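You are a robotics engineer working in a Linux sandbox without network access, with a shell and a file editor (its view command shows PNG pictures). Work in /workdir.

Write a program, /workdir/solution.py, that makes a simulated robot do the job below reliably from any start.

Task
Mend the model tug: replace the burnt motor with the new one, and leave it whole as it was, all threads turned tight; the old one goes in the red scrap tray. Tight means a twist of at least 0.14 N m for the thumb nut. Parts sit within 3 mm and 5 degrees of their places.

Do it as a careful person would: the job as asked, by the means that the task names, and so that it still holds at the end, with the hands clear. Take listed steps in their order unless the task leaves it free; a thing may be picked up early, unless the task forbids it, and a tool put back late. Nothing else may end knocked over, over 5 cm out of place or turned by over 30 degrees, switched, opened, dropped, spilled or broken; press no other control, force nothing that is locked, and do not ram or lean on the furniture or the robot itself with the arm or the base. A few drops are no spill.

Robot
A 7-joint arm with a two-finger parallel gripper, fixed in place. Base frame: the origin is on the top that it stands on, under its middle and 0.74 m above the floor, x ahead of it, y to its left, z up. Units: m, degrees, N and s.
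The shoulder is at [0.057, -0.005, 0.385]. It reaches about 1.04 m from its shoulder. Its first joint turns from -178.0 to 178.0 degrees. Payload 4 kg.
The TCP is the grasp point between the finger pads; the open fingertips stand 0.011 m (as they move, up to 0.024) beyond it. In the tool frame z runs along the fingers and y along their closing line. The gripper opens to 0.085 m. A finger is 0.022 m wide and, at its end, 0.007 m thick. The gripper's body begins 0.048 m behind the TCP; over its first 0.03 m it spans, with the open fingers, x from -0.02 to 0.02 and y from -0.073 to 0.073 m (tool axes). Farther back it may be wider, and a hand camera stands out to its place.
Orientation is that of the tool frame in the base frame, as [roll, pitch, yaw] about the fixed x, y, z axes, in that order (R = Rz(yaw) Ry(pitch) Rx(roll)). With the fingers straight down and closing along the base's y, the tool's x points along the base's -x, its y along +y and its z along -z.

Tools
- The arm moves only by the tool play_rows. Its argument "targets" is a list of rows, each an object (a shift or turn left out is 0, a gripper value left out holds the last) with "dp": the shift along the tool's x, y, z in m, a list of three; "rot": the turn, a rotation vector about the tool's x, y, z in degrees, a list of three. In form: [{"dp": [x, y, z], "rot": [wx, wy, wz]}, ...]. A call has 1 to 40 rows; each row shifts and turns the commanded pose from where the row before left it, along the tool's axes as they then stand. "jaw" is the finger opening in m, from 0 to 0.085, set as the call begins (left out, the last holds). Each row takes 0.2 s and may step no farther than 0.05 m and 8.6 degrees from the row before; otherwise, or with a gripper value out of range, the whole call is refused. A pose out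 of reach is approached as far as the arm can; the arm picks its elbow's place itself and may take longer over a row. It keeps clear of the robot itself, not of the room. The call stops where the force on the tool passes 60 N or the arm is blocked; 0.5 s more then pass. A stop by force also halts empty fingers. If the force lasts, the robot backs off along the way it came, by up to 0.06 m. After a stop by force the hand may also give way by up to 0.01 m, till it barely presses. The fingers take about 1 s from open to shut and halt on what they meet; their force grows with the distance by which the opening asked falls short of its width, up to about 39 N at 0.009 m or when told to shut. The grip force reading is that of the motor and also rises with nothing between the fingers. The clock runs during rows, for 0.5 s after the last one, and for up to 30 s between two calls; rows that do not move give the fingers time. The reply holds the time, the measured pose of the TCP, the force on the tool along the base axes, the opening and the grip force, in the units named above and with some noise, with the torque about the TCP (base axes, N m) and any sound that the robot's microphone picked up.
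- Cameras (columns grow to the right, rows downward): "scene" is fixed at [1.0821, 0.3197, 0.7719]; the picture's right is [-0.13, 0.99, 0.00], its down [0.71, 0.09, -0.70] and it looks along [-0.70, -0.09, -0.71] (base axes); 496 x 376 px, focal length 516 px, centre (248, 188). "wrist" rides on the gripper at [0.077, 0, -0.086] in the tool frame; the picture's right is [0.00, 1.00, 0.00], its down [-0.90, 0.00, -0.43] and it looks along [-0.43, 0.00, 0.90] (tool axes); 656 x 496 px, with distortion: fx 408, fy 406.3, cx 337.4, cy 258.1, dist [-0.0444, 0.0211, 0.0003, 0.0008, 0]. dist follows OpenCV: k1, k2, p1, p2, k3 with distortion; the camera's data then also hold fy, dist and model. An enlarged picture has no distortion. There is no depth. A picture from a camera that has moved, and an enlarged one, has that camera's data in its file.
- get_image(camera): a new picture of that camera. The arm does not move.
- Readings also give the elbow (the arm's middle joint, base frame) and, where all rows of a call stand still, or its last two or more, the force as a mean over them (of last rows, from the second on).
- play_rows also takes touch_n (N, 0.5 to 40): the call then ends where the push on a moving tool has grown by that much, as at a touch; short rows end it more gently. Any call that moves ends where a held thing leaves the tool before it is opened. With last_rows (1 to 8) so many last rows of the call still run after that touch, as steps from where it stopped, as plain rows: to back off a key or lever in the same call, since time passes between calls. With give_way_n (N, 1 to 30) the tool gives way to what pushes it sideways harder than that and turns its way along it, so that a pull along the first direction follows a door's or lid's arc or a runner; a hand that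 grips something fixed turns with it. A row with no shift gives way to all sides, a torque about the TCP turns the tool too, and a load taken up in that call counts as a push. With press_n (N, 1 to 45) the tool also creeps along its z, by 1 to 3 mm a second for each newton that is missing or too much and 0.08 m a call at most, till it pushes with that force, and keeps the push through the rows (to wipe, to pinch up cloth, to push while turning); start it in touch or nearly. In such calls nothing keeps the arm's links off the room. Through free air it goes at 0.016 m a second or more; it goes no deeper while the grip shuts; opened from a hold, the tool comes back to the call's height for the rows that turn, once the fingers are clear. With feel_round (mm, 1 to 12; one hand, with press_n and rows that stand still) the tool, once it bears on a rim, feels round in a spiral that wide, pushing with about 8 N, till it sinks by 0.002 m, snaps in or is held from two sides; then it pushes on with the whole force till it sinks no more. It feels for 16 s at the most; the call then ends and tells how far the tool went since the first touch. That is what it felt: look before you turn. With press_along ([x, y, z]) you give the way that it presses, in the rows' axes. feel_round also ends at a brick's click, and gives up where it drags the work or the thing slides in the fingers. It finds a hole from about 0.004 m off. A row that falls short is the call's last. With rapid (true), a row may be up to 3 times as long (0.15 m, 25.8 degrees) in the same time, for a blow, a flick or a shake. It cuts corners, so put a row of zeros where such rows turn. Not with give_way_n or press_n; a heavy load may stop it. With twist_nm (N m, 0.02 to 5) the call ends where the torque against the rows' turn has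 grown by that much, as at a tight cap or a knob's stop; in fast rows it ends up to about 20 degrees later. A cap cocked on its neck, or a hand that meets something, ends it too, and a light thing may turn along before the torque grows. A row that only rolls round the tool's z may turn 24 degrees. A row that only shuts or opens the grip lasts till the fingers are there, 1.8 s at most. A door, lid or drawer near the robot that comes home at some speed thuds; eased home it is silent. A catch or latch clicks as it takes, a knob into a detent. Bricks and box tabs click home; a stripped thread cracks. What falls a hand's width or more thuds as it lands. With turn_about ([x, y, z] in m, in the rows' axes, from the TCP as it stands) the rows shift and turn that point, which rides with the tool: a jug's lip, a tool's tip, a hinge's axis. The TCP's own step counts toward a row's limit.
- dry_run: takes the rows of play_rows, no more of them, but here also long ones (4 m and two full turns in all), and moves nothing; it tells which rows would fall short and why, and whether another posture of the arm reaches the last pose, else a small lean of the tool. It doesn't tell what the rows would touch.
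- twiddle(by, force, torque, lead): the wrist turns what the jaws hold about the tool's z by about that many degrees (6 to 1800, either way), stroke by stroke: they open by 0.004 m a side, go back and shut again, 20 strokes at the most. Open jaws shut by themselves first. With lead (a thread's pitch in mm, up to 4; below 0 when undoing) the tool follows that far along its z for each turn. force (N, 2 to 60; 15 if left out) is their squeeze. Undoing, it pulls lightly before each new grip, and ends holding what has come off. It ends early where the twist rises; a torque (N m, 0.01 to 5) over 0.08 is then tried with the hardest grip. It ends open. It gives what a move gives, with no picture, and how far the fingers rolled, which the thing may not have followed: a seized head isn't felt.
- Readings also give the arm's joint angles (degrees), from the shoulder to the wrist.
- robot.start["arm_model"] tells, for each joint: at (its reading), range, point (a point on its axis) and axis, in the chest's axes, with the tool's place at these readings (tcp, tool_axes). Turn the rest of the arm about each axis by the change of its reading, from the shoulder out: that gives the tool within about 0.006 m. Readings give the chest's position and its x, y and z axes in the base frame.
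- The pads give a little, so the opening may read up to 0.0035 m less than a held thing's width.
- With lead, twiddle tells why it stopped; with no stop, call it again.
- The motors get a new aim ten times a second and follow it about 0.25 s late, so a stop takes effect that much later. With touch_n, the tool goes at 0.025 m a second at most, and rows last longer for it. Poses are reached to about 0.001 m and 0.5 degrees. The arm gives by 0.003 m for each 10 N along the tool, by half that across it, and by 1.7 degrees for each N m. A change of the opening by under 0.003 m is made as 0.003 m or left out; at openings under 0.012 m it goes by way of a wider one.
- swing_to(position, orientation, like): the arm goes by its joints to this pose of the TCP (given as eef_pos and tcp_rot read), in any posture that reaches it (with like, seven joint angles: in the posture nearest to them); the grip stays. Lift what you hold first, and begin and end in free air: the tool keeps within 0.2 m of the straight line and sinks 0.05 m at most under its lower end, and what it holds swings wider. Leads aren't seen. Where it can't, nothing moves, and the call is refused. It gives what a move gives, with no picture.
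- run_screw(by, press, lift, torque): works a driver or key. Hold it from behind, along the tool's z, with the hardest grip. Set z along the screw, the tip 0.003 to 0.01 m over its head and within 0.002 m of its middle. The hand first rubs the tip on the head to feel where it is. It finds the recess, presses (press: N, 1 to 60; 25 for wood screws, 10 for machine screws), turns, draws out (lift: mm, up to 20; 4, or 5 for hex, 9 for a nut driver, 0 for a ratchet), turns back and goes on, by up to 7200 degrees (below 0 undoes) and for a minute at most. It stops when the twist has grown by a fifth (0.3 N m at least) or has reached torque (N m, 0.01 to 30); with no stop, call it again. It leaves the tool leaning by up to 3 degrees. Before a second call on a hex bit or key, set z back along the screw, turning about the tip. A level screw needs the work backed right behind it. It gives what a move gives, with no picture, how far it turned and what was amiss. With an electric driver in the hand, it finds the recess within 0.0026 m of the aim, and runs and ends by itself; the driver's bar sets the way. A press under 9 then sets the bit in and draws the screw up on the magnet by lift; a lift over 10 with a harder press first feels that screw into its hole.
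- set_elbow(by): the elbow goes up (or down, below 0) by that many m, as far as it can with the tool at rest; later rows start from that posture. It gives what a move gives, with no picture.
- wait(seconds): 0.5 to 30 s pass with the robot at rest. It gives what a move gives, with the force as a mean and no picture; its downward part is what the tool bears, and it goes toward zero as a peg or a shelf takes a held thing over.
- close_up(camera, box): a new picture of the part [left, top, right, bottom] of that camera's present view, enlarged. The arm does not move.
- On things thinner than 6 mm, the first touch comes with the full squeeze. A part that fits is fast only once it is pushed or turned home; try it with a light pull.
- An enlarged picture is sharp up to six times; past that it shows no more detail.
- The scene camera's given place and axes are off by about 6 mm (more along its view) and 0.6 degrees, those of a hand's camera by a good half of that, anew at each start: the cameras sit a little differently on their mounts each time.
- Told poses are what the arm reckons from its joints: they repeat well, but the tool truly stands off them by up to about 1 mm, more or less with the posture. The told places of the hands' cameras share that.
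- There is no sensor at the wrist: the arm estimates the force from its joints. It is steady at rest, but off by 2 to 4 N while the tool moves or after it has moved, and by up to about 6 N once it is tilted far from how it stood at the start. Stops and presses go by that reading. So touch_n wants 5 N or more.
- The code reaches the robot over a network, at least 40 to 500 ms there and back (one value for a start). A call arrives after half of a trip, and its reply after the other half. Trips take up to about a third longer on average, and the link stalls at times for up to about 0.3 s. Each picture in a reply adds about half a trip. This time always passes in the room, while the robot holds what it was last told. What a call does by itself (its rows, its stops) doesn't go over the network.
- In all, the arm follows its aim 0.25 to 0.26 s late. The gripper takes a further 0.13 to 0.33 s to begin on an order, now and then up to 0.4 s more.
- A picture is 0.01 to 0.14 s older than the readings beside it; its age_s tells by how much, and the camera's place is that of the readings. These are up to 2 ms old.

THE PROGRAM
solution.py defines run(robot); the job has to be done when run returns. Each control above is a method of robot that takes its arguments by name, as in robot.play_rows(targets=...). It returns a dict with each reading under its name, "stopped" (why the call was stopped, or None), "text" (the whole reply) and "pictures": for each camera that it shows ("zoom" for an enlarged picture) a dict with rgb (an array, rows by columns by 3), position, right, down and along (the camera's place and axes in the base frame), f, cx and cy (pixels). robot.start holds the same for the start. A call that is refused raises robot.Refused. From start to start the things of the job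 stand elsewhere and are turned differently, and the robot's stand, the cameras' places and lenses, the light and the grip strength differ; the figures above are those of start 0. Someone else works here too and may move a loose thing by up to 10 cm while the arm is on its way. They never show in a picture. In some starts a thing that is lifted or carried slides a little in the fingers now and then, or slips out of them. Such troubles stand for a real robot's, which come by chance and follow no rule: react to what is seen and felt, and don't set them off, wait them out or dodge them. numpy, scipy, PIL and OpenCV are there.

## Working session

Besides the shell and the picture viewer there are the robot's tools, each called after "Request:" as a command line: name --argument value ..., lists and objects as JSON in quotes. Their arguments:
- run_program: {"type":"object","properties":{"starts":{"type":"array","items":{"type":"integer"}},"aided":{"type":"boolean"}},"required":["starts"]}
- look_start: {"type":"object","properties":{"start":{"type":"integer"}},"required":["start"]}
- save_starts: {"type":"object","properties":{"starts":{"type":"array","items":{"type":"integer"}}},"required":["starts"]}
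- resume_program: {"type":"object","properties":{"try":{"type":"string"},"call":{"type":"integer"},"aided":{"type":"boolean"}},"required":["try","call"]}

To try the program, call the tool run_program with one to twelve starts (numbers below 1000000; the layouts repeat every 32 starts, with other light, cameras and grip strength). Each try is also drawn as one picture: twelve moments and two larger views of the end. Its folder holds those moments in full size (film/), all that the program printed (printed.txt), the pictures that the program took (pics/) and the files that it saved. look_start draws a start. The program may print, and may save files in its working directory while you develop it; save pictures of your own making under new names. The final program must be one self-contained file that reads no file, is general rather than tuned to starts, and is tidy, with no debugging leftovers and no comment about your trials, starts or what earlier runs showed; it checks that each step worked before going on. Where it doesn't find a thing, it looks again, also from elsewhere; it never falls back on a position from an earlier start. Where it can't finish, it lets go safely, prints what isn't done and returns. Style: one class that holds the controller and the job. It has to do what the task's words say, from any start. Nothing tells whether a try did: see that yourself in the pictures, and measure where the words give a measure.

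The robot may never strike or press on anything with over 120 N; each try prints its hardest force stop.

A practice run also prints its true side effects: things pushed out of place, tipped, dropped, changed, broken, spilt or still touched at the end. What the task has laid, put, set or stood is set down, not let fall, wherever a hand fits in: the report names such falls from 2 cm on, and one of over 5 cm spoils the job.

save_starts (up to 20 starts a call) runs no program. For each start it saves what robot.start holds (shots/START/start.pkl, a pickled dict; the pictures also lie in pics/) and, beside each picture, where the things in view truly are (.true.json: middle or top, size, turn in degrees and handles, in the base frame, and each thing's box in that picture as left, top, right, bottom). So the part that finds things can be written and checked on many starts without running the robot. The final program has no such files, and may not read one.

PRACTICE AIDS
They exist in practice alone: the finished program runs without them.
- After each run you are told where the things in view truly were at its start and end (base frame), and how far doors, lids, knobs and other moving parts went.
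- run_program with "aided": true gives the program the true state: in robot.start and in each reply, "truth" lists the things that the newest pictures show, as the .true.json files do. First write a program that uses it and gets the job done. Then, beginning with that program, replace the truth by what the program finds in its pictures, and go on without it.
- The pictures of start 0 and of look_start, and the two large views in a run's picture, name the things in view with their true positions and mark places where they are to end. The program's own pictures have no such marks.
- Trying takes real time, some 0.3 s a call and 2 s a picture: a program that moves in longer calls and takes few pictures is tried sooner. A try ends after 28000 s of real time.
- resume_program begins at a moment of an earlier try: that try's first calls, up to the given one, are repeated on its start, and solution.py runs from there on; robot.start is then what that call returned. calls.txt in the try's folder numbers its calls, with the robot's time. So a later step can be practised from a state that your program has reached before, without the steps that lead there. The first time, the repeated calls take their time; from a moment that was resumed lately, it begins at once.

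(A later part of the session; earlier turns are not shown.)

```bash
cd /workdir && sed -n 400,800p src/f_robot.py
```

```text
        shifts = [length * pose(yaw=yaw)[:3, 0] for length, yaw in product((0.035, 0.07), range(0, 360, 20))]
        shifts = [shift for shift in shifts if room(shift) > room(0) and borne(others, name, at[:3, 3] + shift, level, MM)
                  and all(self.fits(name, shifted(at, shift * share)) for share in (0.25, 0.5, 0.75, 1))]
        shifts.sort(key=lambda shift: 0.2 * abs(carry(inverse(self.board), at[:3, 3] + shift)[1]) - room(shift))
        for shift, tool in product(shifts[:6], presses_for(name, at)):
            path = [shifted(tool, shift * k / 4 + UP * rise) for k in range(5) for rise in (0, 0.03, RETREAT)]
            if self.has_room([(hand_shapes(0)[1], each) for each in path], others, 2 * MM) and self.reaches([tool]):
                return tool, shift
        raise RuntimeError(f"there is no way to move the {name}")

    def headroom(self, name, tool, width):
        """How far a tool has to rise for its fingers to be well above a thing."""
        top = max(height_range(other, self.world[other])[1] for other in self.group(name))
        return max(0.035, top + 0.015 - lowest_tip(tool, width))

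    def take_up(self, name):
        self.load = {other: inverse(self.tool) @ self.world.pop(other) for other in self.group(name)}
        self.held, self.width = name, self.opening

    def let_go(self, opening):
        self.world, self.held, self.load = self.things(), None, {}
        self.set_jaw(min(opening, 0.085))

    # ------------------------------------------------------------ the nuts

    def over_nut(self, name, height, yaw):
        """The tool's pose for turning a nut that stands so high on its stud.

        The light hull creeps along with the fingers, so they aim a little towards where it first stood.
        """
        x, y, z = self.seat_of(name)[:3, 3]
        back = np.clip((self.board @ SEATS[name][1])[:2, 3] - (x, y), -0.4 * MM, 0.4 * MM)
        return pose(*back + (x, y), z + height - 2 * MM + tip_reach(NUT_WIDTH), roll=180, yaw=yaw)

    def see_nut(self, name):
        """Measures the hull anew, and how far up its stud a nut stands."""
        view = self.look()
        self.follow("hull", view)
        score, at = best(refit([view], name, raised(self.seat_of(name), z * MM), self.world, (0.2, 0.2, 2, 0, 0, 0))
                         for z in (0, 2, 4, 6))
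        if score < SURE:
            self.lose(name)
            raise InterruptedError(f"the {name} is not on its stud")
        self.world[name] = at
        return at[2, 3] - self.seat_of(name)[2, 3]

    def straddle_nut(self, name):
        """Brings the open fingers down round a nut; returns how far up its stud it stands."""
        self.unwind()
        yaw = bearing(self.seat_of(name)[:3, 3] - SHOULDER) + np.clip(self.roll_now(), -120, 120)
        self.travel(self.over_nut(name, 0.035, yaw), NUT_OPENING)
        height = self.see_nut(name)
        self.align(self.over_nut(name, 0.035, yaw), 1)
        if self.lower(self.over_nut(name, height, yaw), (10, 10)) > 2 * MM:
            raise InterruptedError(f"the fingers met something beside the {name}")
        return height

    def grip_nut(self, name, height, joint, press):
        """Winds the open hand to an angle of the last joint, shuts it on a nut and bears down with press (N).

        Returns the nut's height, as reckoned from the turns so far unless the picture tells otherwise.
        """
        self.roll(self.joint - joint)
        seen = self.see_nut(name)
        height = np.clip(height, seen - 0.7 * MM, seen + 0.7 * MM)
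        self.align(self.over_nut(name, height, twist(self.aim)), 2)
        self.set_jaw(0.0)
        if abs(self.opening - NUT_WIDTH) > 2.5 * MM:
            self.set_jaw(NUT_OPENING)
            raise InterruptedError(f"the fingers did not close on the {name}")
        if press:
            self.move([raised(self.aim, -0.3 * MM * press)])
        return height

    def release_nut(self, press):
        if press:
            self.move([raised(self.aim, 0.3 * MM * press)], jaw=NUT_OPENING)
        self.set_jaw(NUT_OPENING)

    def unscrew(self, name):
        """Turns a nut off its stud and ends holding it."""
        self.straddle_nut(name)
        height = 0.0
        for _ in range(14):
            press = 10 if height < 0.5 * MM else 0
            height = self.grip_nut(name, height, -STROKE / 2, press) + STROKE / 360 * PITCH
            self.roll(-STROKE, PITCH)
            self.world[name] = raised(self.seat_of(name), min(height, THREAD))
            if height > THREAD + 0.1 * MM:
                start = self.tool
                self.take_up(name)
                if not self.lift(UP * 0.008, 7):
                    return
                self.lower(start, (10,))
                self.let_go(NUT_OPENING)
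            self.release_nut(press)
        raise RuntimeError(f"the {name} does not come off")

    def screw_on(self, name):
        """Sets a nut on its stud and runs it down till it is nearly home."""
        self.bring(name, "seat")
        height = self.straddle_nut(name)
        height = THREAD if height > THREAD - MM else height
        for _ in range(11):
            if height < 0.5 * MM:
                return
            height = self.grip_nut(name, height, STROKE / 2, 5)
            angle = np.clip(45 * ((height - 0.2 * MM) / PITCH * 8 // 1), 0, STROKE)
            self.roll(angle, PITCH)
            height -= angle / 360 * PITCH
            self.release_nut(5)
        self.bring(name, "aside")
        raise InterruptedError(f"the {name} does not take the thread")

    def tighten_nuts(self):
        """Tightens the nuts by turns till one is found tight already, since the clamp rocks on the motor."""
        for visit, name in enumerate(["aft nut", "fore nut"] * 4):
            if self.tighten(name) < 90 and visit > 1:
                return
        raise RuntimeError("the nuts don't stay tight")

    def tighten(self, name):
        """Turns a nut in small steps till its corners prise the fingers apart; returns the angle.

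        Against the full grip that takes some 0.3 N m, once the fingers lie on the nut's narrowest width.
        """
        height = self.straddle_nut(name)
        for stroke in range(4):
            self.grip_nut(name, height, STROKE / 2, 10)
            openings = [self.opening]
            for angle in range(13, STROKE, 13):
                self.roll(13, PITCH)
                openings.append(self.opening)
                low = np.flatnonzero(np.less(openings, min(openings) + 0.2 * MM))[-1]
                bedded = max(openings[:low + 1]) - openings[low] > 0.6 * MM
                if self.opening - openings[low] > (0.6 if bedded else 1.2) * MM:
                    self.release_nut(10)
                    return stroke * STROKE + angle
            self.release_nut(10)
        raise RuntimeError(f"the {name} turns without getting tight")

    # ------------------------------------------------------------ knowing where things are

    def things(self):
        return self.world | {name: self.tool @ at for name, at in self.load.items()}

    def riders(self, name):
        """The things that stand on the hull or the deckhouse, and so move along with it."""
        things, (length, beam, low, high) = self.things(), DECKS.get(name, (0, 0, 0, 0))
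        aboard = {other: (inverse(things[name]) @ things[other])[:3, 3]
                  for other in (self.load if name == self.held else self.world)}
        return [other for other, (x, y, z) in aboard.items() if abs(x) < length and abs(y) < beam and low < z < high]

    def group(self, name):
        """A thing and its riders, with their poses in its frame."""
        things = self.things()
        return {other: inverse(things[name]) @ things[other] for other in [name] + self.riders(name)}

    def relocate(self, name, at):
        self.world.update({other: at @ place for other, place in self.group(name).items()})

    def lose(self, name):
        group = self.group(name)
        self.missing[name] = (self.world[name], group)
        for other in group:
            del self.world[other]

    def look(self, camera="wrist"):
        view = develop(self.note(self.robot.get_image(camera=camera))["pictures"][camera], self.tool)
        if camera == "wrist":
            view.at = view.told @ self.mount
            view.screens = [(hand_shapes(round(self.opening / MM))[0], self.tool, 1.5 * MM), (ROBOT_STAND, np.eye(4), 0)]
        return view

    def look_at(self, point, away, joint):
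        """A view of a point from about so far away, with the last joint near an angle."""
        self.unwind()
        yaw = bearing(point - SHOULDER)
        tools = np.array([pose(*point, 0, tilt, yaw) @ pose(roll=180, yaw=joint + more) @ pose(z=-away - back)
                          for tilt, more, back in product(range(-30, 51, 10), range(-180, 180, 30), (0, 0.04, 0.08))])
        shapes = blockers(self.world, None) + [(ROBOT_STAND, np.eye(4), 0.015)]
        blind = [any(hidden(point[None], carry(tool, HAND_CAMERA), *placed)[0] for placed in shapes) for tool in tools]
        costs = (strain(tools, 55) + 0.4 * abs(wrap(last_joint(tools) - joint)) + 80 * np.array(blind)
                 + 500 * np.linalg.norm(tools[:, :3, 3] - point, axis=1))
        for index in np.argsort(costs)[:40]:
            if self.has_room([(hand_shapes(85)[1], tools[index])], self.world, 0.015) and self.reaches([tools[index]]):
                with suppress(InterruptedError):
                    self.travel(tools[index], 0.085)
                break
        return self.look()

    def follow(self, name, view):
        """Measures anew a thing that should be about where it was."""
        score, at = track(view, name, self.world[name], self.things())
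        if score < SURE:
            self.lose(name)
            raise InterruptedError(f"the {name} is not where it was")
        self.relocate(name, at)

    def follow_load(self, view):
        score, at = track_held(view, self.held, self.tool @ self.load[self.held], self.things())
        if score > SURE - 0.05:
            self.load = {other: inverse(self.tool) @ at @ place for other, place in self.group(self.held).items()}
        return score > SURE - 0.05

    def find_missing(self):
        for _ in range(12):
            if not self.missing:
                return
            self.locate(next(iter(self.missing)))
        raise RuntimeError("things keep going astray")

    def locate(self, name):
        """Seeks a thing where it last was, then farther and farther off, and makes sure of it from two sides."""
        last, group = self.missing[name]
        size = np.linalg.norm(PARTS[name].form.high)
        for joint in (0, 130, -130):
            unseen, mistakes = self.hiding_places(last), []
            while len(unseen):
                view = self.look_at(unseen[0], 0.2, joint)
                shapes = [(form, at, 0.008) for form, at, _ in blockers(self.world, name) + view.screens]
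                unseen = unseen[1:][~unblocked(view, unseen[1:], shapes, 60)]
                score, guess = best(found for found in self.sightings([view], name, (BOARD, self.board), last)
                                    if all(distance(found[1], wrong) > 0.015 for wrong in mistakes))
                if score < SURE - 0.05:
                    continue
                mistakes.append(guess)
                views = [self.look_at(guess[:3, 3], 0.06 + size, joint + turn) for turn in (50, -50)]
                area = PARTS[name].form, guess
                found = self.sightings(views, name, area, guess) + self.sightings(views[::-1], name, area)
                score, at = shake(views, name, *best(found), self.world)
                if score > SURE + 0.05:
                    at = right_way_round(views, name, at, self.world)
                    del self.missing[name]
                    self.world.update({other: at @ place for other, place in (group | {name: np.eye(4)}).items()})
                    return self.review(views, name)
        raise RuntimeError(f"the {name} is nowhere to be seen")

    def hiding_places(self, last):
        """Free points on and round the board, beginning with the one where a thing last was."""
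        points = carry(self.board, SEARCH_GRID)
        for placed in [(ROBOT_STAND, np.eye(4))] + [(PARTS[name].form, at) for name, at in self.world.items()]:
            points = points[clearance(points, *placed) > 0.008]
        first = at_height(last, np.clip(last[2, 3], 0.02, 0.08))[:3, 3]
        return np.r_[[first], points[np.argsort(np.linalg.norm(points - first, axis=1))]]

    def sightings(self, views, name, area, near=None):
        """Where a thing may be in some views: anywhere, fallen from a pose, or on its seat."""
        found = seek(views, name, self.world, area)
        if near is not None and PARTS[name].pinches:
            found.append(fallen(views, name, near, self.world))
        found = [(score, at) for score, at in found if not buried(name, at, self.fixtures)]
        if name in SEATS and SEATS[name][0] in self.world and self.seat_is_free(name):
            found.append(refit(views, name, self.seat_of(name), self.world, IN_PLACE))
        return found

    def seat_is_free(self, name):
        return all(distance(at, self.seat_of(name)) > 0.004 for at in self.world.values())

    def review(self, views, found):
        """Checks the other things that some views should show."""
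        for name in list(self.world):
            if name in self.world and name != found:
                view = max(views, key=lambda view: in_sight(view, name, self.world))
                if in_sight(view, name, self.world) > 0.5:
                    score, at = track(view, name, self.world[name], self.world)
                    if score < SURE - 0.05:
                        self.lose(name)
                    elif distance(at, self.world[name]) > 2 * MM:
                        self.relocate(name, at)

    # ------------------------------------------------------------ moving

    def note(self, reply):
        if "eef_pos" in reply:
            self.reply = reply
            self.tool = pose(*reply["eef_pos"], *reply["tcp_rot"])
            self.opening, self.joint = reply["opening"], reply["joint angles"][6]
        return reply

    def play(self, rows, end, **options):
        """Plays rows that lead to a pose; tells whether a touch or twist that was watched for ended them."""
        for first in range(0, len(rows), 40):
            reply = self.note(self.robot.play_rows(targets=rows[first:first + 40], **options))
            stop, short = reply["stopped"], any(key.startswith("out of reach") for key in reply)
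            if stop or short:
                break
        astray = distance(self.tool, end) > 0.008 or turn_between(self.tool, end) > 5
        if astray and not (stop or short):
            self.swing(self.tool, reply["joint angles"])
        self.aim = self.tool if stop or short or astray else end
        if self.held and (self.opening < self.width - 0.004 or "left the tool" in (stop or "")):
            name = self.held
            self.let_go(self.width + 0.016)
            self.lose(name)
            self.note(self.robot.wait(seconds=1.5))
            raise InterruptedError(f"the {name} slipped out of the fingers")
        if stop and options.keys() & {"touch_n", "twist_nm"}:
            return True
        if stop or astray:
            raise InterruptedError(stop or "the arm did not get there")
        return False

    def move(self, path, step=0.035, **options):
        return self.play(rows_along(self.aim, path, step, 8.0), path[-1], **options)

    def roll_now(self):
        """The tool's roll as last_joint reckons it, on the side to which the last joint is wound."""
        return self.joint + wrap(last_joint(self.tool) - self.joint)

    def roll(self, angle, pitch=0.0, **options):
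        """Turns the tool about its axis, following a thread of this pitch."""
        count, sink = int(abs(angle) / 24) + 1, pitch * angle / 360
        return self.play([{"dp": [0, 0, float(sink / count)], "rot": [0, 0, float(angle / count)]}] * count,
                         self.aim @ pose(z=sink, yaw=angle), **options)

    def set_jaw(self, opening):
        self.play([{}], self.aim, jaw=float(opening))

    def travel(self, target, opening=None):
        """Goes straight up, across no higher than it takes to clear everything, and straight down."""
        turn = abs(last_joint(target) - self.joint) + turn_between(self.aim, target) / 4
        way = between(self.aim, target, self.joint, int(max(distance(self.aim, target) / 0.03, turn / 15)) + 1)
        shapes = [(hand_shapes(round((opening or self.opening) / MM))[1], np.eye(4))]
        shapes += [(PARTS[name].form, at) for name, at in self.load.items()]
        level = max(self.aim[2, 3], target[2, 3], 0.2 * bool(self.missing))
        for tool in way:
            level = next((z for z in np.arange(level, 0.28, 0.005) if self.has_room(
                [(form, at_height(tool, z) @ at) for form, at in shapes], self.world, 0.012)), level)
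        if level > self.aim[2, 3] + MM:
            self.move([at_height(self.aim, level)])
        for stage in np.array_split(way, min(len(way), 1 + int(lean(inverse(self.aim) @ target) / 25))):
            self.move([at_height(tool, level) for tool in stage], **({"jaw": float(opening)} if opening else {}))
            if lean(self.aim) < 155 or self.reply["elbow"][2] < 0.5:
                self.note(self.robot.set_elbow(by=0.3))
        if level > target[2, 3] + MM:
            self.move([target])
        if opening and abs(self.opening - opening) > 0.003:
            self.set_jaw(opening)

    def swing(self, target, like):
        """Goes to a pose by the joints, into a posture like some angles; tells whether there was a way."""
        turn = Rotation.from_matrix(target[:3, :3]).as_euler("xyz", degrees=True)
        with suppress(self.robot.Refused):
            self.note(self.robot.swing_to(position=target[:3, 3].tolist(), orientation=turn.tolist(), like=like))
            self.aim = self.tool
            return True
        return False

    def unwind(self):
        """Swings the arm back into its plain posture, high over the tug, if its wrist has turned over."""
        if abs(self.reply["joint angles"][4]) > 100:
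            with suppress(InterruptedError):
                self.move([at_height(self.aim, 0.4)])
            heading = float(bearing(self.board[:3, 3] - SHOULDER))
            for tilt, yaw in product((0, 30, 55), (0, 60, -60)):
                home = pose(*SHOULDER, yaw=heading) @ pose(0.44 + 0.0027 * tilt, 0, 0.015, 0, -tilt) @ pose(roll=180, yaw=yaw)
                if self.swing(home, [heading, 20, 0, 100, 0, 60 - tilt, yaw]):
                    return

    def align(self, target, times=3):
        """Steers by the measured pose till the tool stands at a target close by."""
        for _ in range(times):
            miss = target[:3, 3] - self.tool[:3, 3]
            if np.linalg.norm(miss * (1, 1, 0.5)) < 0.4 * MM and turn_between(target, self.tool) < 0.4:
                return
            self.aim = self.tool
            self.move([target], 0.01)

    def lower(self, target, forces, beyond=0.0, way=UP):
        """Sinks by feel as deep as a target, or a little beyond, pushing with each force in turn.

        It goes against the way out; returns how far is left.
        """
        def left():
            return (self.tool - target)[:3, 3] @ way

        for force in forces:
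            end = shifted(self.aim, -way * (left() + beyond))
            if left() < 1.2 * MM or not self.move([end], 0.003 if beyond else 0.005, touch_n=force):
                break
        return left()

    def lift(self, shift, force):
        """Draws the held thing out; tells whether it is held back."""
        return self.move([shifted(self.aim, shift)], 0.003, touch_n=force)


def run(robot):
    TugMender(robot).run()
```

```bash
cd /workdir && cat src/c_vision.py
```

```text
# ---------------------------------------------------------------- pictures

def mat_colour(rgb):
    """Log colour of the green mat, by which all tints are judged."""
    logs = np.log(np.maximum(rgb[::4, ::4].reshape(-1, 3), 0) + 6)
    green = logs[(logs[:, 1] - logs[:, 0] > 0.18) & (logs[:, 1] > logs[:, 2]) & (logs[:, 1] > 3.8)]
    return np.median(green, 0) if len(green) > 0.03 * len(logs) else np.array([4.37, 4.67, 4.52])


def tint_likeness(view, colours):
    """How like each tint some colours are, from 0 to 1."""
    red, green, blue = np.moveaxis(np.log(colours + 6) - view.mat.astype(np.float32), -1, 0)
    return np.array([np.exp(-((red - green - r) ** 2 + (blue - green - b) ** 2) / (2 * wide ** 2))
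                     * np.clip(0.5 + np.minimum(green - low, high - green) / 0.4, 0, 1)
                     for r, b, wide, low, high, _ in TINTS.values()])


def develop(picture, tool):
    """Turns a picture into a view: free of distortion, with the pose of its camera."""
    focal = np.array([picture["f"], picture.get("fy", picture["f"])])
    centre = np.array([picture["cx"], picture["cy"]]) - 0.5
    rgb = picture["rgb"].astype(np.float32)
    if "dist" in picture:
        matrix = np.array([[focal[0], 0, centre[0]], [0, focal[1], centre[1]], [0, 0, 1]])
        maps = cv2.initUndistortRectifyMap(matrix, np.array(picture["dist"], float), None, matrix,
                                           rgb.shape[1::-1], cv2.CV_32FC1)
        rgb = cv2.remap(rgb, *maps, cv2.INTER_CUBIC, borderMode=cv2.BORDER_REPLICATE)
    told = np.eye(4)
    told[:3, :3] = Rotation.from_matrix(
        np.array([picture["right"], picture["down"], picture["along"]]).T).as_matrix()
    told[:3, 3] = picture["position"]
    return SimpleNamespace(rgb=cv2.GaussianBlur(np.clip(rgb, 0, 255), (0, 0), 0.7), focal=focal,
                           centre=centre, told=told, at=told, tool=tool, screens=[], mat=mat_colour(rgb), maps=None)


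def project(view, points):
    local = carry(inverse(view.at), points)
    return local[..., :2] / np.maximum(local[..., 2:], 1e-3) * view.focal + view.centre


def in_frame(view, pixels, border):
    size = np.array(view.rgb.shape[1::-1])
    return ((pixels >= border) & (pixels < size - border)).all(-1)


def unblocked(view, points, shapes, border=4):
    """Tells which points are in the picture with none of some placed, swollen shapes in front of them."""
    free = in_frame(view, project(view, points), border)
    for placed in shapes + view.screens:
        if free.any():
            free[free] = ~hidden(points[free], view.at[:3, 3], *placed)
    return free


def facing_edges(view, form, at):
    """Indices of the rim points of a shape that lie on an outline or a crease."""
    rays = unit(carry(inverse(at), view.at[:3, 3]) - form.rim)
    left, right = (rays * form.left).sum(1), (rays * form.right).sum(1)
    creased = form.sharp & (np.minimum(left, right) > 0.15)
    return np.flatnonzero(((left * right < 0) | creased) & (abs((rays * form.along).sum(1)) < 0.95))


def seen_edges(view, form, at, others):
    index = facing_edges(view, form, at)
    return index[unblocked(view, carry(at, form.rim[index]), [(form, at, -0.05 * MM)] + others)]


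def expected_edges(view, form, at, index):
    """Pixels of some rim points, the normals there and the change of colour along these."""
    points = carry(at, form.rim[index])
    pixels = project(view, points)
    normals = unit(project(view, points + MM * form.along[index] @ at[:3, :3].T) - pixels)[:, ::-1] * [1, -1]
    rays = carry(inverse(at), view.at[:3, 3]) - form.rim[index]
    left, right = form.left[index], form.right[index]
    sees_left, sees_right = ((rays * face).sum(1, keepdims=True) > 0 for face in (left, right))
    both = sees_left & sees_right
    inward = np.where(both, left - right, -left - right) @ at[:3, :3].T
    key = form.left_key[index] * sees_left + form.right_key[index] * sees_right * np.where(both, -1, 1)
    side = ((project(view, points + MM * inward) - pixels) * normals).sum(1, keepdims=True)
    return pixels, normals, unit(key) * np.sign(side)


def match_edges(view, pixels, normals, keys, reach):
    """Looks across each expected edge for the real one: its offset in pixels and its strength."""
    steps = np.arange(-reach - 2, reach + 3)
    lines = pixels[:, None] + steps[:, None] * normals[:, None]
    sideways = normals[:, None, ::-1] * [1, -1]
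    colours = sum(cv2.remap(view.rgb, (lines + k * sideways).astype(np.float32), None,
                            cv2.INTER_LINEAR, borderMode=cv2.BORDER_REPLICATE) for k in (-1.5, 0, 1.5)) / 3
    change = (colours[:, 2:] - colours[:, :-2]) / 2
    slope = np.linalg.norm(change, axis=2)
    before, here, after = slope[:, :-2], slope[:, 1:-1], slope[:, 2:]
    agrees = np.clip(1 + 4 * (unit(change[:, 1:-1]) * keys[:, None]).sum(2), 0.05, 1)
    strength = here ** 2 / (here ** 2 + 16) * agrees * (here >= np.maximum(before, after))
    worth = strength * here / (here + 6) * np.exp(-0.5 * (steps[2:-2] / reach) ** 2)
    chosen = np.arange(len(pixels)), worth.argmax(1)
    before, here, after = before[chosen], here[chosen], after[chosen]
    fine = 0.5 * (before - after) / np.minimum(before - 2 * here + after, -1e-6)
    return steps[2:-2][chosen[1]] + np.clip(fine, -0.5, 0.5), strength[chosen]


def edge_equations(view, form, at, index, reach):
    """Misfit of a shape's edges (px), its weights, the points and the misfit's gradients there."""
    points = carry(at, form.rim[index])
    pixels, normals, keys = expected_edges(view, form, at, index)
    offset, strength = match_edges(view, pixels, normals, keys, reach)
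    local = carry(inverse(view.at), points)
    across = normals * view.focal / local[:, 2:]
    gradient = np.c_[across, -(across * local[:, :2]).sum(1) / local[:, 2]] @ view.at[:3, :3].T
    weight = form.weight[index] * strength / (1 + (offset / (0.5 * reach)) ** 2) ** 2
    return offset, weight, points, gradient


def levers(points, gradient, frame):
    """How the misfits change with small shifts and turns along a frame's axes."""
    return np.c_[gradient @ frame[:3, :3], np.cross(points - frame[:3, 3], gradient) @ frame[:3, :3]]


def fit(views, form, at, others, slack, reaches, axes=np.eye(4)):
    """Moves a shape till its edges lie on those in the views.

    slack tells how far it may be off along and about the axes (mm, degrees);
    reaches are the distances in pixels within which edges are sought, round by round.
    """
    firmness = 1 / (np.r_[np.multiply(slack[:3], MM), np.radians(slack[3:])] + 1e-7) ** 2
    moved = np.zeros(6)
    for reach in reaches:
        shown = [(view, seen_edges(view, form, at, others)) for view in views]
        for _ in range(3):
            frame = axes.copy()
            frame[:3, 3] = at[:3, 3]
            matrix, pull = np.diag(firmness), -firmness * moved
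            for view, index in shown:
                if len(index):
                    offset, weight, points, gradient = edge_equations(view, form, at, index, reach)
                    lever = levers(points, gradient, frame)
                    matrix += (lever.T * weight) @ lever
                    pull += (lever.T * weight) @ offset
            step = np.linalg.solve(matrix, pull)
            moved += step
            at = frame @ nudge(step) @ inverse(frame) @ at
    return at


def seen_skin(view, form, at, others):
    rays = unit(carry(inverse(at), view.at[:3, 3]) - form.skin)
    index = np.flatnonzero((rays * form.outward).sum(1) > 0.25)
    return index[unblocked(view, carry(at, form.skin[index]), [(form, at, -0.05 * MM)] + others)]


def likeness(view, form, at, others):
    """How well a shape at a pose explains a view (0 to 1), and what share of it is in sight."""
    edges = seen_edges(view, form, at, others)
    skin = seen_skin(view, form, at, others)
    if len(edges) < 12 or len(skin) < 3:
        return 0.0, 0.0
    offset, strength = match_edges(view, *expected_edges(view, form, at, edges), 3)
    grain = max(1.0, 0.3 * MM * view.focal[0] / distance(view.at, at))
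    outline = np.average(strength * np.exp(-0.5 * (offset / grain) ** 2), weights=form.weight[edges])
    u, v = np.round(project(view, carry(at, form.skin[skin]))).astype(int).T
    tints = form.tints[skin]
    marks = tint_likeness(view, view.rgb[v, u])[tints, np.arange(len(skin))]
    kinds, counts = np.unique(tints, return_counts=True)
    colour = np.exp(np.average([np.log(marks[tints == kind].mean() + 0.02) for kind in kinds],
                               weights=np.minimum(counts, 8)))
    share = form.weight[edges].sum() / form.weight[facing_edges(view, form, at)].sum()
    return outline ** 0.65 * colour ** 0.35, share


def search_maps(view):
    """Blurred maps of the tints and of edges in eight directions."""
    if view.maps is None:
        dx, dy = (cv2.Sobel(view.rgb, cv2.CV_32F, *order) / 8 for order in ((1, 0), (0, 1)))
        xx, xy, yy = (dx * dx).sum(2), (dx * dy).sum(2), (dy * dy).sum(2)
        angle, strength = np.arctan2(2 * xy, xx - yy), (xx + yy) / (xx + yy + 40)
        edges = [cv2.dilate(strength * np.clip(np.cos(angle - k * np.pi / 4), 0, 1) ** 2, np.ones((3, 3)))
                 for k in range(8)]
        view.maps = np.array([cv2.GaussianBlur(layer.astype(np.float32), (0, 0), 1.2)
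                              for layer in [*tint_likeness(view, view.rgb), *edges]])
    return view.maps


def sweep(view, form, at, others, radius, stride=2.5):
    """Slides a shape over the level, by up to radius, to where it suits a view best: (worth, pose)."""
    edges = seen_edges(view, form, at, others)
    skin = seen_skin(view, form, at, others)
    if len(edges) < 12 or len(skin) < 3:
        return 0.0, at
    edges, skin = edges[::1 + len(edges) // 150], skin[::1 + len(skin) // 200]
    pixels, normals, _ = expected_edges(view, form, at, edges)
    directions = np.round(np.arctan2(normals[:, 1], normals[:, 0]) / (np.pi / 8)).astype(int) % 8
    pixels = np.r_[pixels, project(view, carry(at, form.skin[skin]))]
    layers = np.r_[len(TINTS) + directions, form.tints[skin]]
    weights = np.r_[form.weight[edges] / form.weight[edges].sum(), np.full(len(skin), 0.6 / len(skin))]
    line = np.arange(-radius, radius, stride * distance(view.at, at) / view.focal[0])
    shifts = np.array([(x, y, 0) for x in line for y in line if x * x + y * y <= radius ** 2])
    slides = project(view, at[:3, 3] + shifts) - project(view, at[:3, 3])
    maps = search_maps(view)
    u, v = (np.clip(np.round(pixels[:, k] + slides[:, k, None]).astype(int), 0, maps.shape[2 - k] - 1)
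            for k in (0, 1))
    worth = maps[layers, v, u] @ weights
    return worth.max(), shifted(at, shifts[worth.argmax()])


def on_level(view, pixel, height):
    ray = view.at[:3, :3] @ np.r_[(np.array(pixel) - view.centre) / view.focal, 1]
    return view.at[:3, 3] + ray * (height - view.at[2, 3]) / min(ray[2], -0.05)


def patches(view, tint, size, count, allowed=1.0):
    """The pixels at the hearts of the clearest patches of a tint, about size pixels across."""
    layer = search_maps(view)[list(TINTS).index(tint)]
    strength = (cv2.GaussianBlur(layer * allowed, (0, 0), max(1, size / 5))
                - 0.6 * cv2.GaussianBlur(layer * allowed, (0, 0), min(size, 40)))
    found = []
    while len(found) < count and strength.max() > 0.04:
        found.append(cv2.minMaxLoc(strength)[3])
        cv2.circle(strength, found[-1], int(size) + 1, 0, -1)
    return found


def cover(view, shapes):
    """Mask of the pixels that some placed shapes take up."""
    mask = np.zeros(view.rgb.shape[:2], np.uint8)
    for form, at, _ in shapes:
        for corners in form.corners:
            pixels = np.clip(project(view, carry(at, corners)), -1e4, 1e4).astype(np.int32)
            cv2.fillConvexPoly(mask, cv2.convexHull(pixels), 1)
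    return cv2.dilate(mask, np.ones((5, 5), np.uint8)) > 0


def find_tug(view, *hints):
    """The whole tug in a view from afar, where some poses hint at it or anywhere: (likeness, pose)."""
    form = whole_tug(8, box(-200, 200, -110, 110, 0, 10, "mat", seen=False))
    size = 0.03 * view.focal[0] / view.at[2, 3]
    guesses = []
    for pixel in patches(view, "wood", size, 4) + patches(view, "brass", size / 2, 2):
        x, y, _ = on_level(view, pixel, DECK_TOP)
        guesses += [sweep(view, form, pose(x, y, yaw=yaw), [], 0.12, 5) for yaw in range(0, 360, 12)]
    found = []
    for _, at in [sweep(view, form, hint, [], 0.04) for hint in hints] + ranked(guesses)[:6]:
        at = best(sweep(view, form, turned(at, yaw), [], 0.015) for yaw in range(-8, 9, 2))[1]
        at = fit([view], form, at, [], (8, 8, 8, 0.5, 0.5, 3), (6, 5, 4, 3, 2))
        found.append((likeness(view, form, at, [])[0], pose(*at[:2, 3], yaw=bearing(at[:3, 0]))))
    return best(found)


def calibrate(views, at):
    """Finds how the hand camera sits on its mount, from views of the whole tug from several sides.

    Returns the camera's correction, the tug's pose and the misfit that is left (px).
    """
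    def unpack(x):
        return nudge(x[:6] * [MM, MM, MM, 0.002, 0.002, 0.002]), at @ pose(x[6] * MM, x[7] * MM, yaw=x[8])

    def misfit(x):
        mount, placed = unpack(x)
        parts = [x[:6] * 0.5]
        for view, points, pixels, normals in sightings:
            view.at = view.told @ mount
            parts.append(((project(view, carry(placed, points)) - pixels) * normals).sum(1))
        return np.concatenate(parts)

    form, guess = whole_tug(4), np.zeros(9)
    for heights, radius in (((-7, -2.5, 2.5, 7), 0.014), ((-2, 0, 2), 0.005)):
        sightings = []
        for view in views:
            starts = [sweep(view, form, raised(unpack(guess)[1], z * MM), [], radius)[1] for z in heights]
            fits = [fit([view], form, start, [], (5, 5, 5, 0.5, 0.5, 2), (8, 6, 4, 3, 2, 2)) for start in starts]
            seen = max(fits, key=lambda seen: likeness(view, form, seen, [])[0])
            index = seen_edges(view, form, seen, [])
            sightings.append((view, form.rim[index], *expected_edges(view, form, seen, index)[:2]))
        guess = least_squares(misfit, guess).x
    return *unpack(guess), np.sqrt(np.mean(misfit(guess) ** 2))
```

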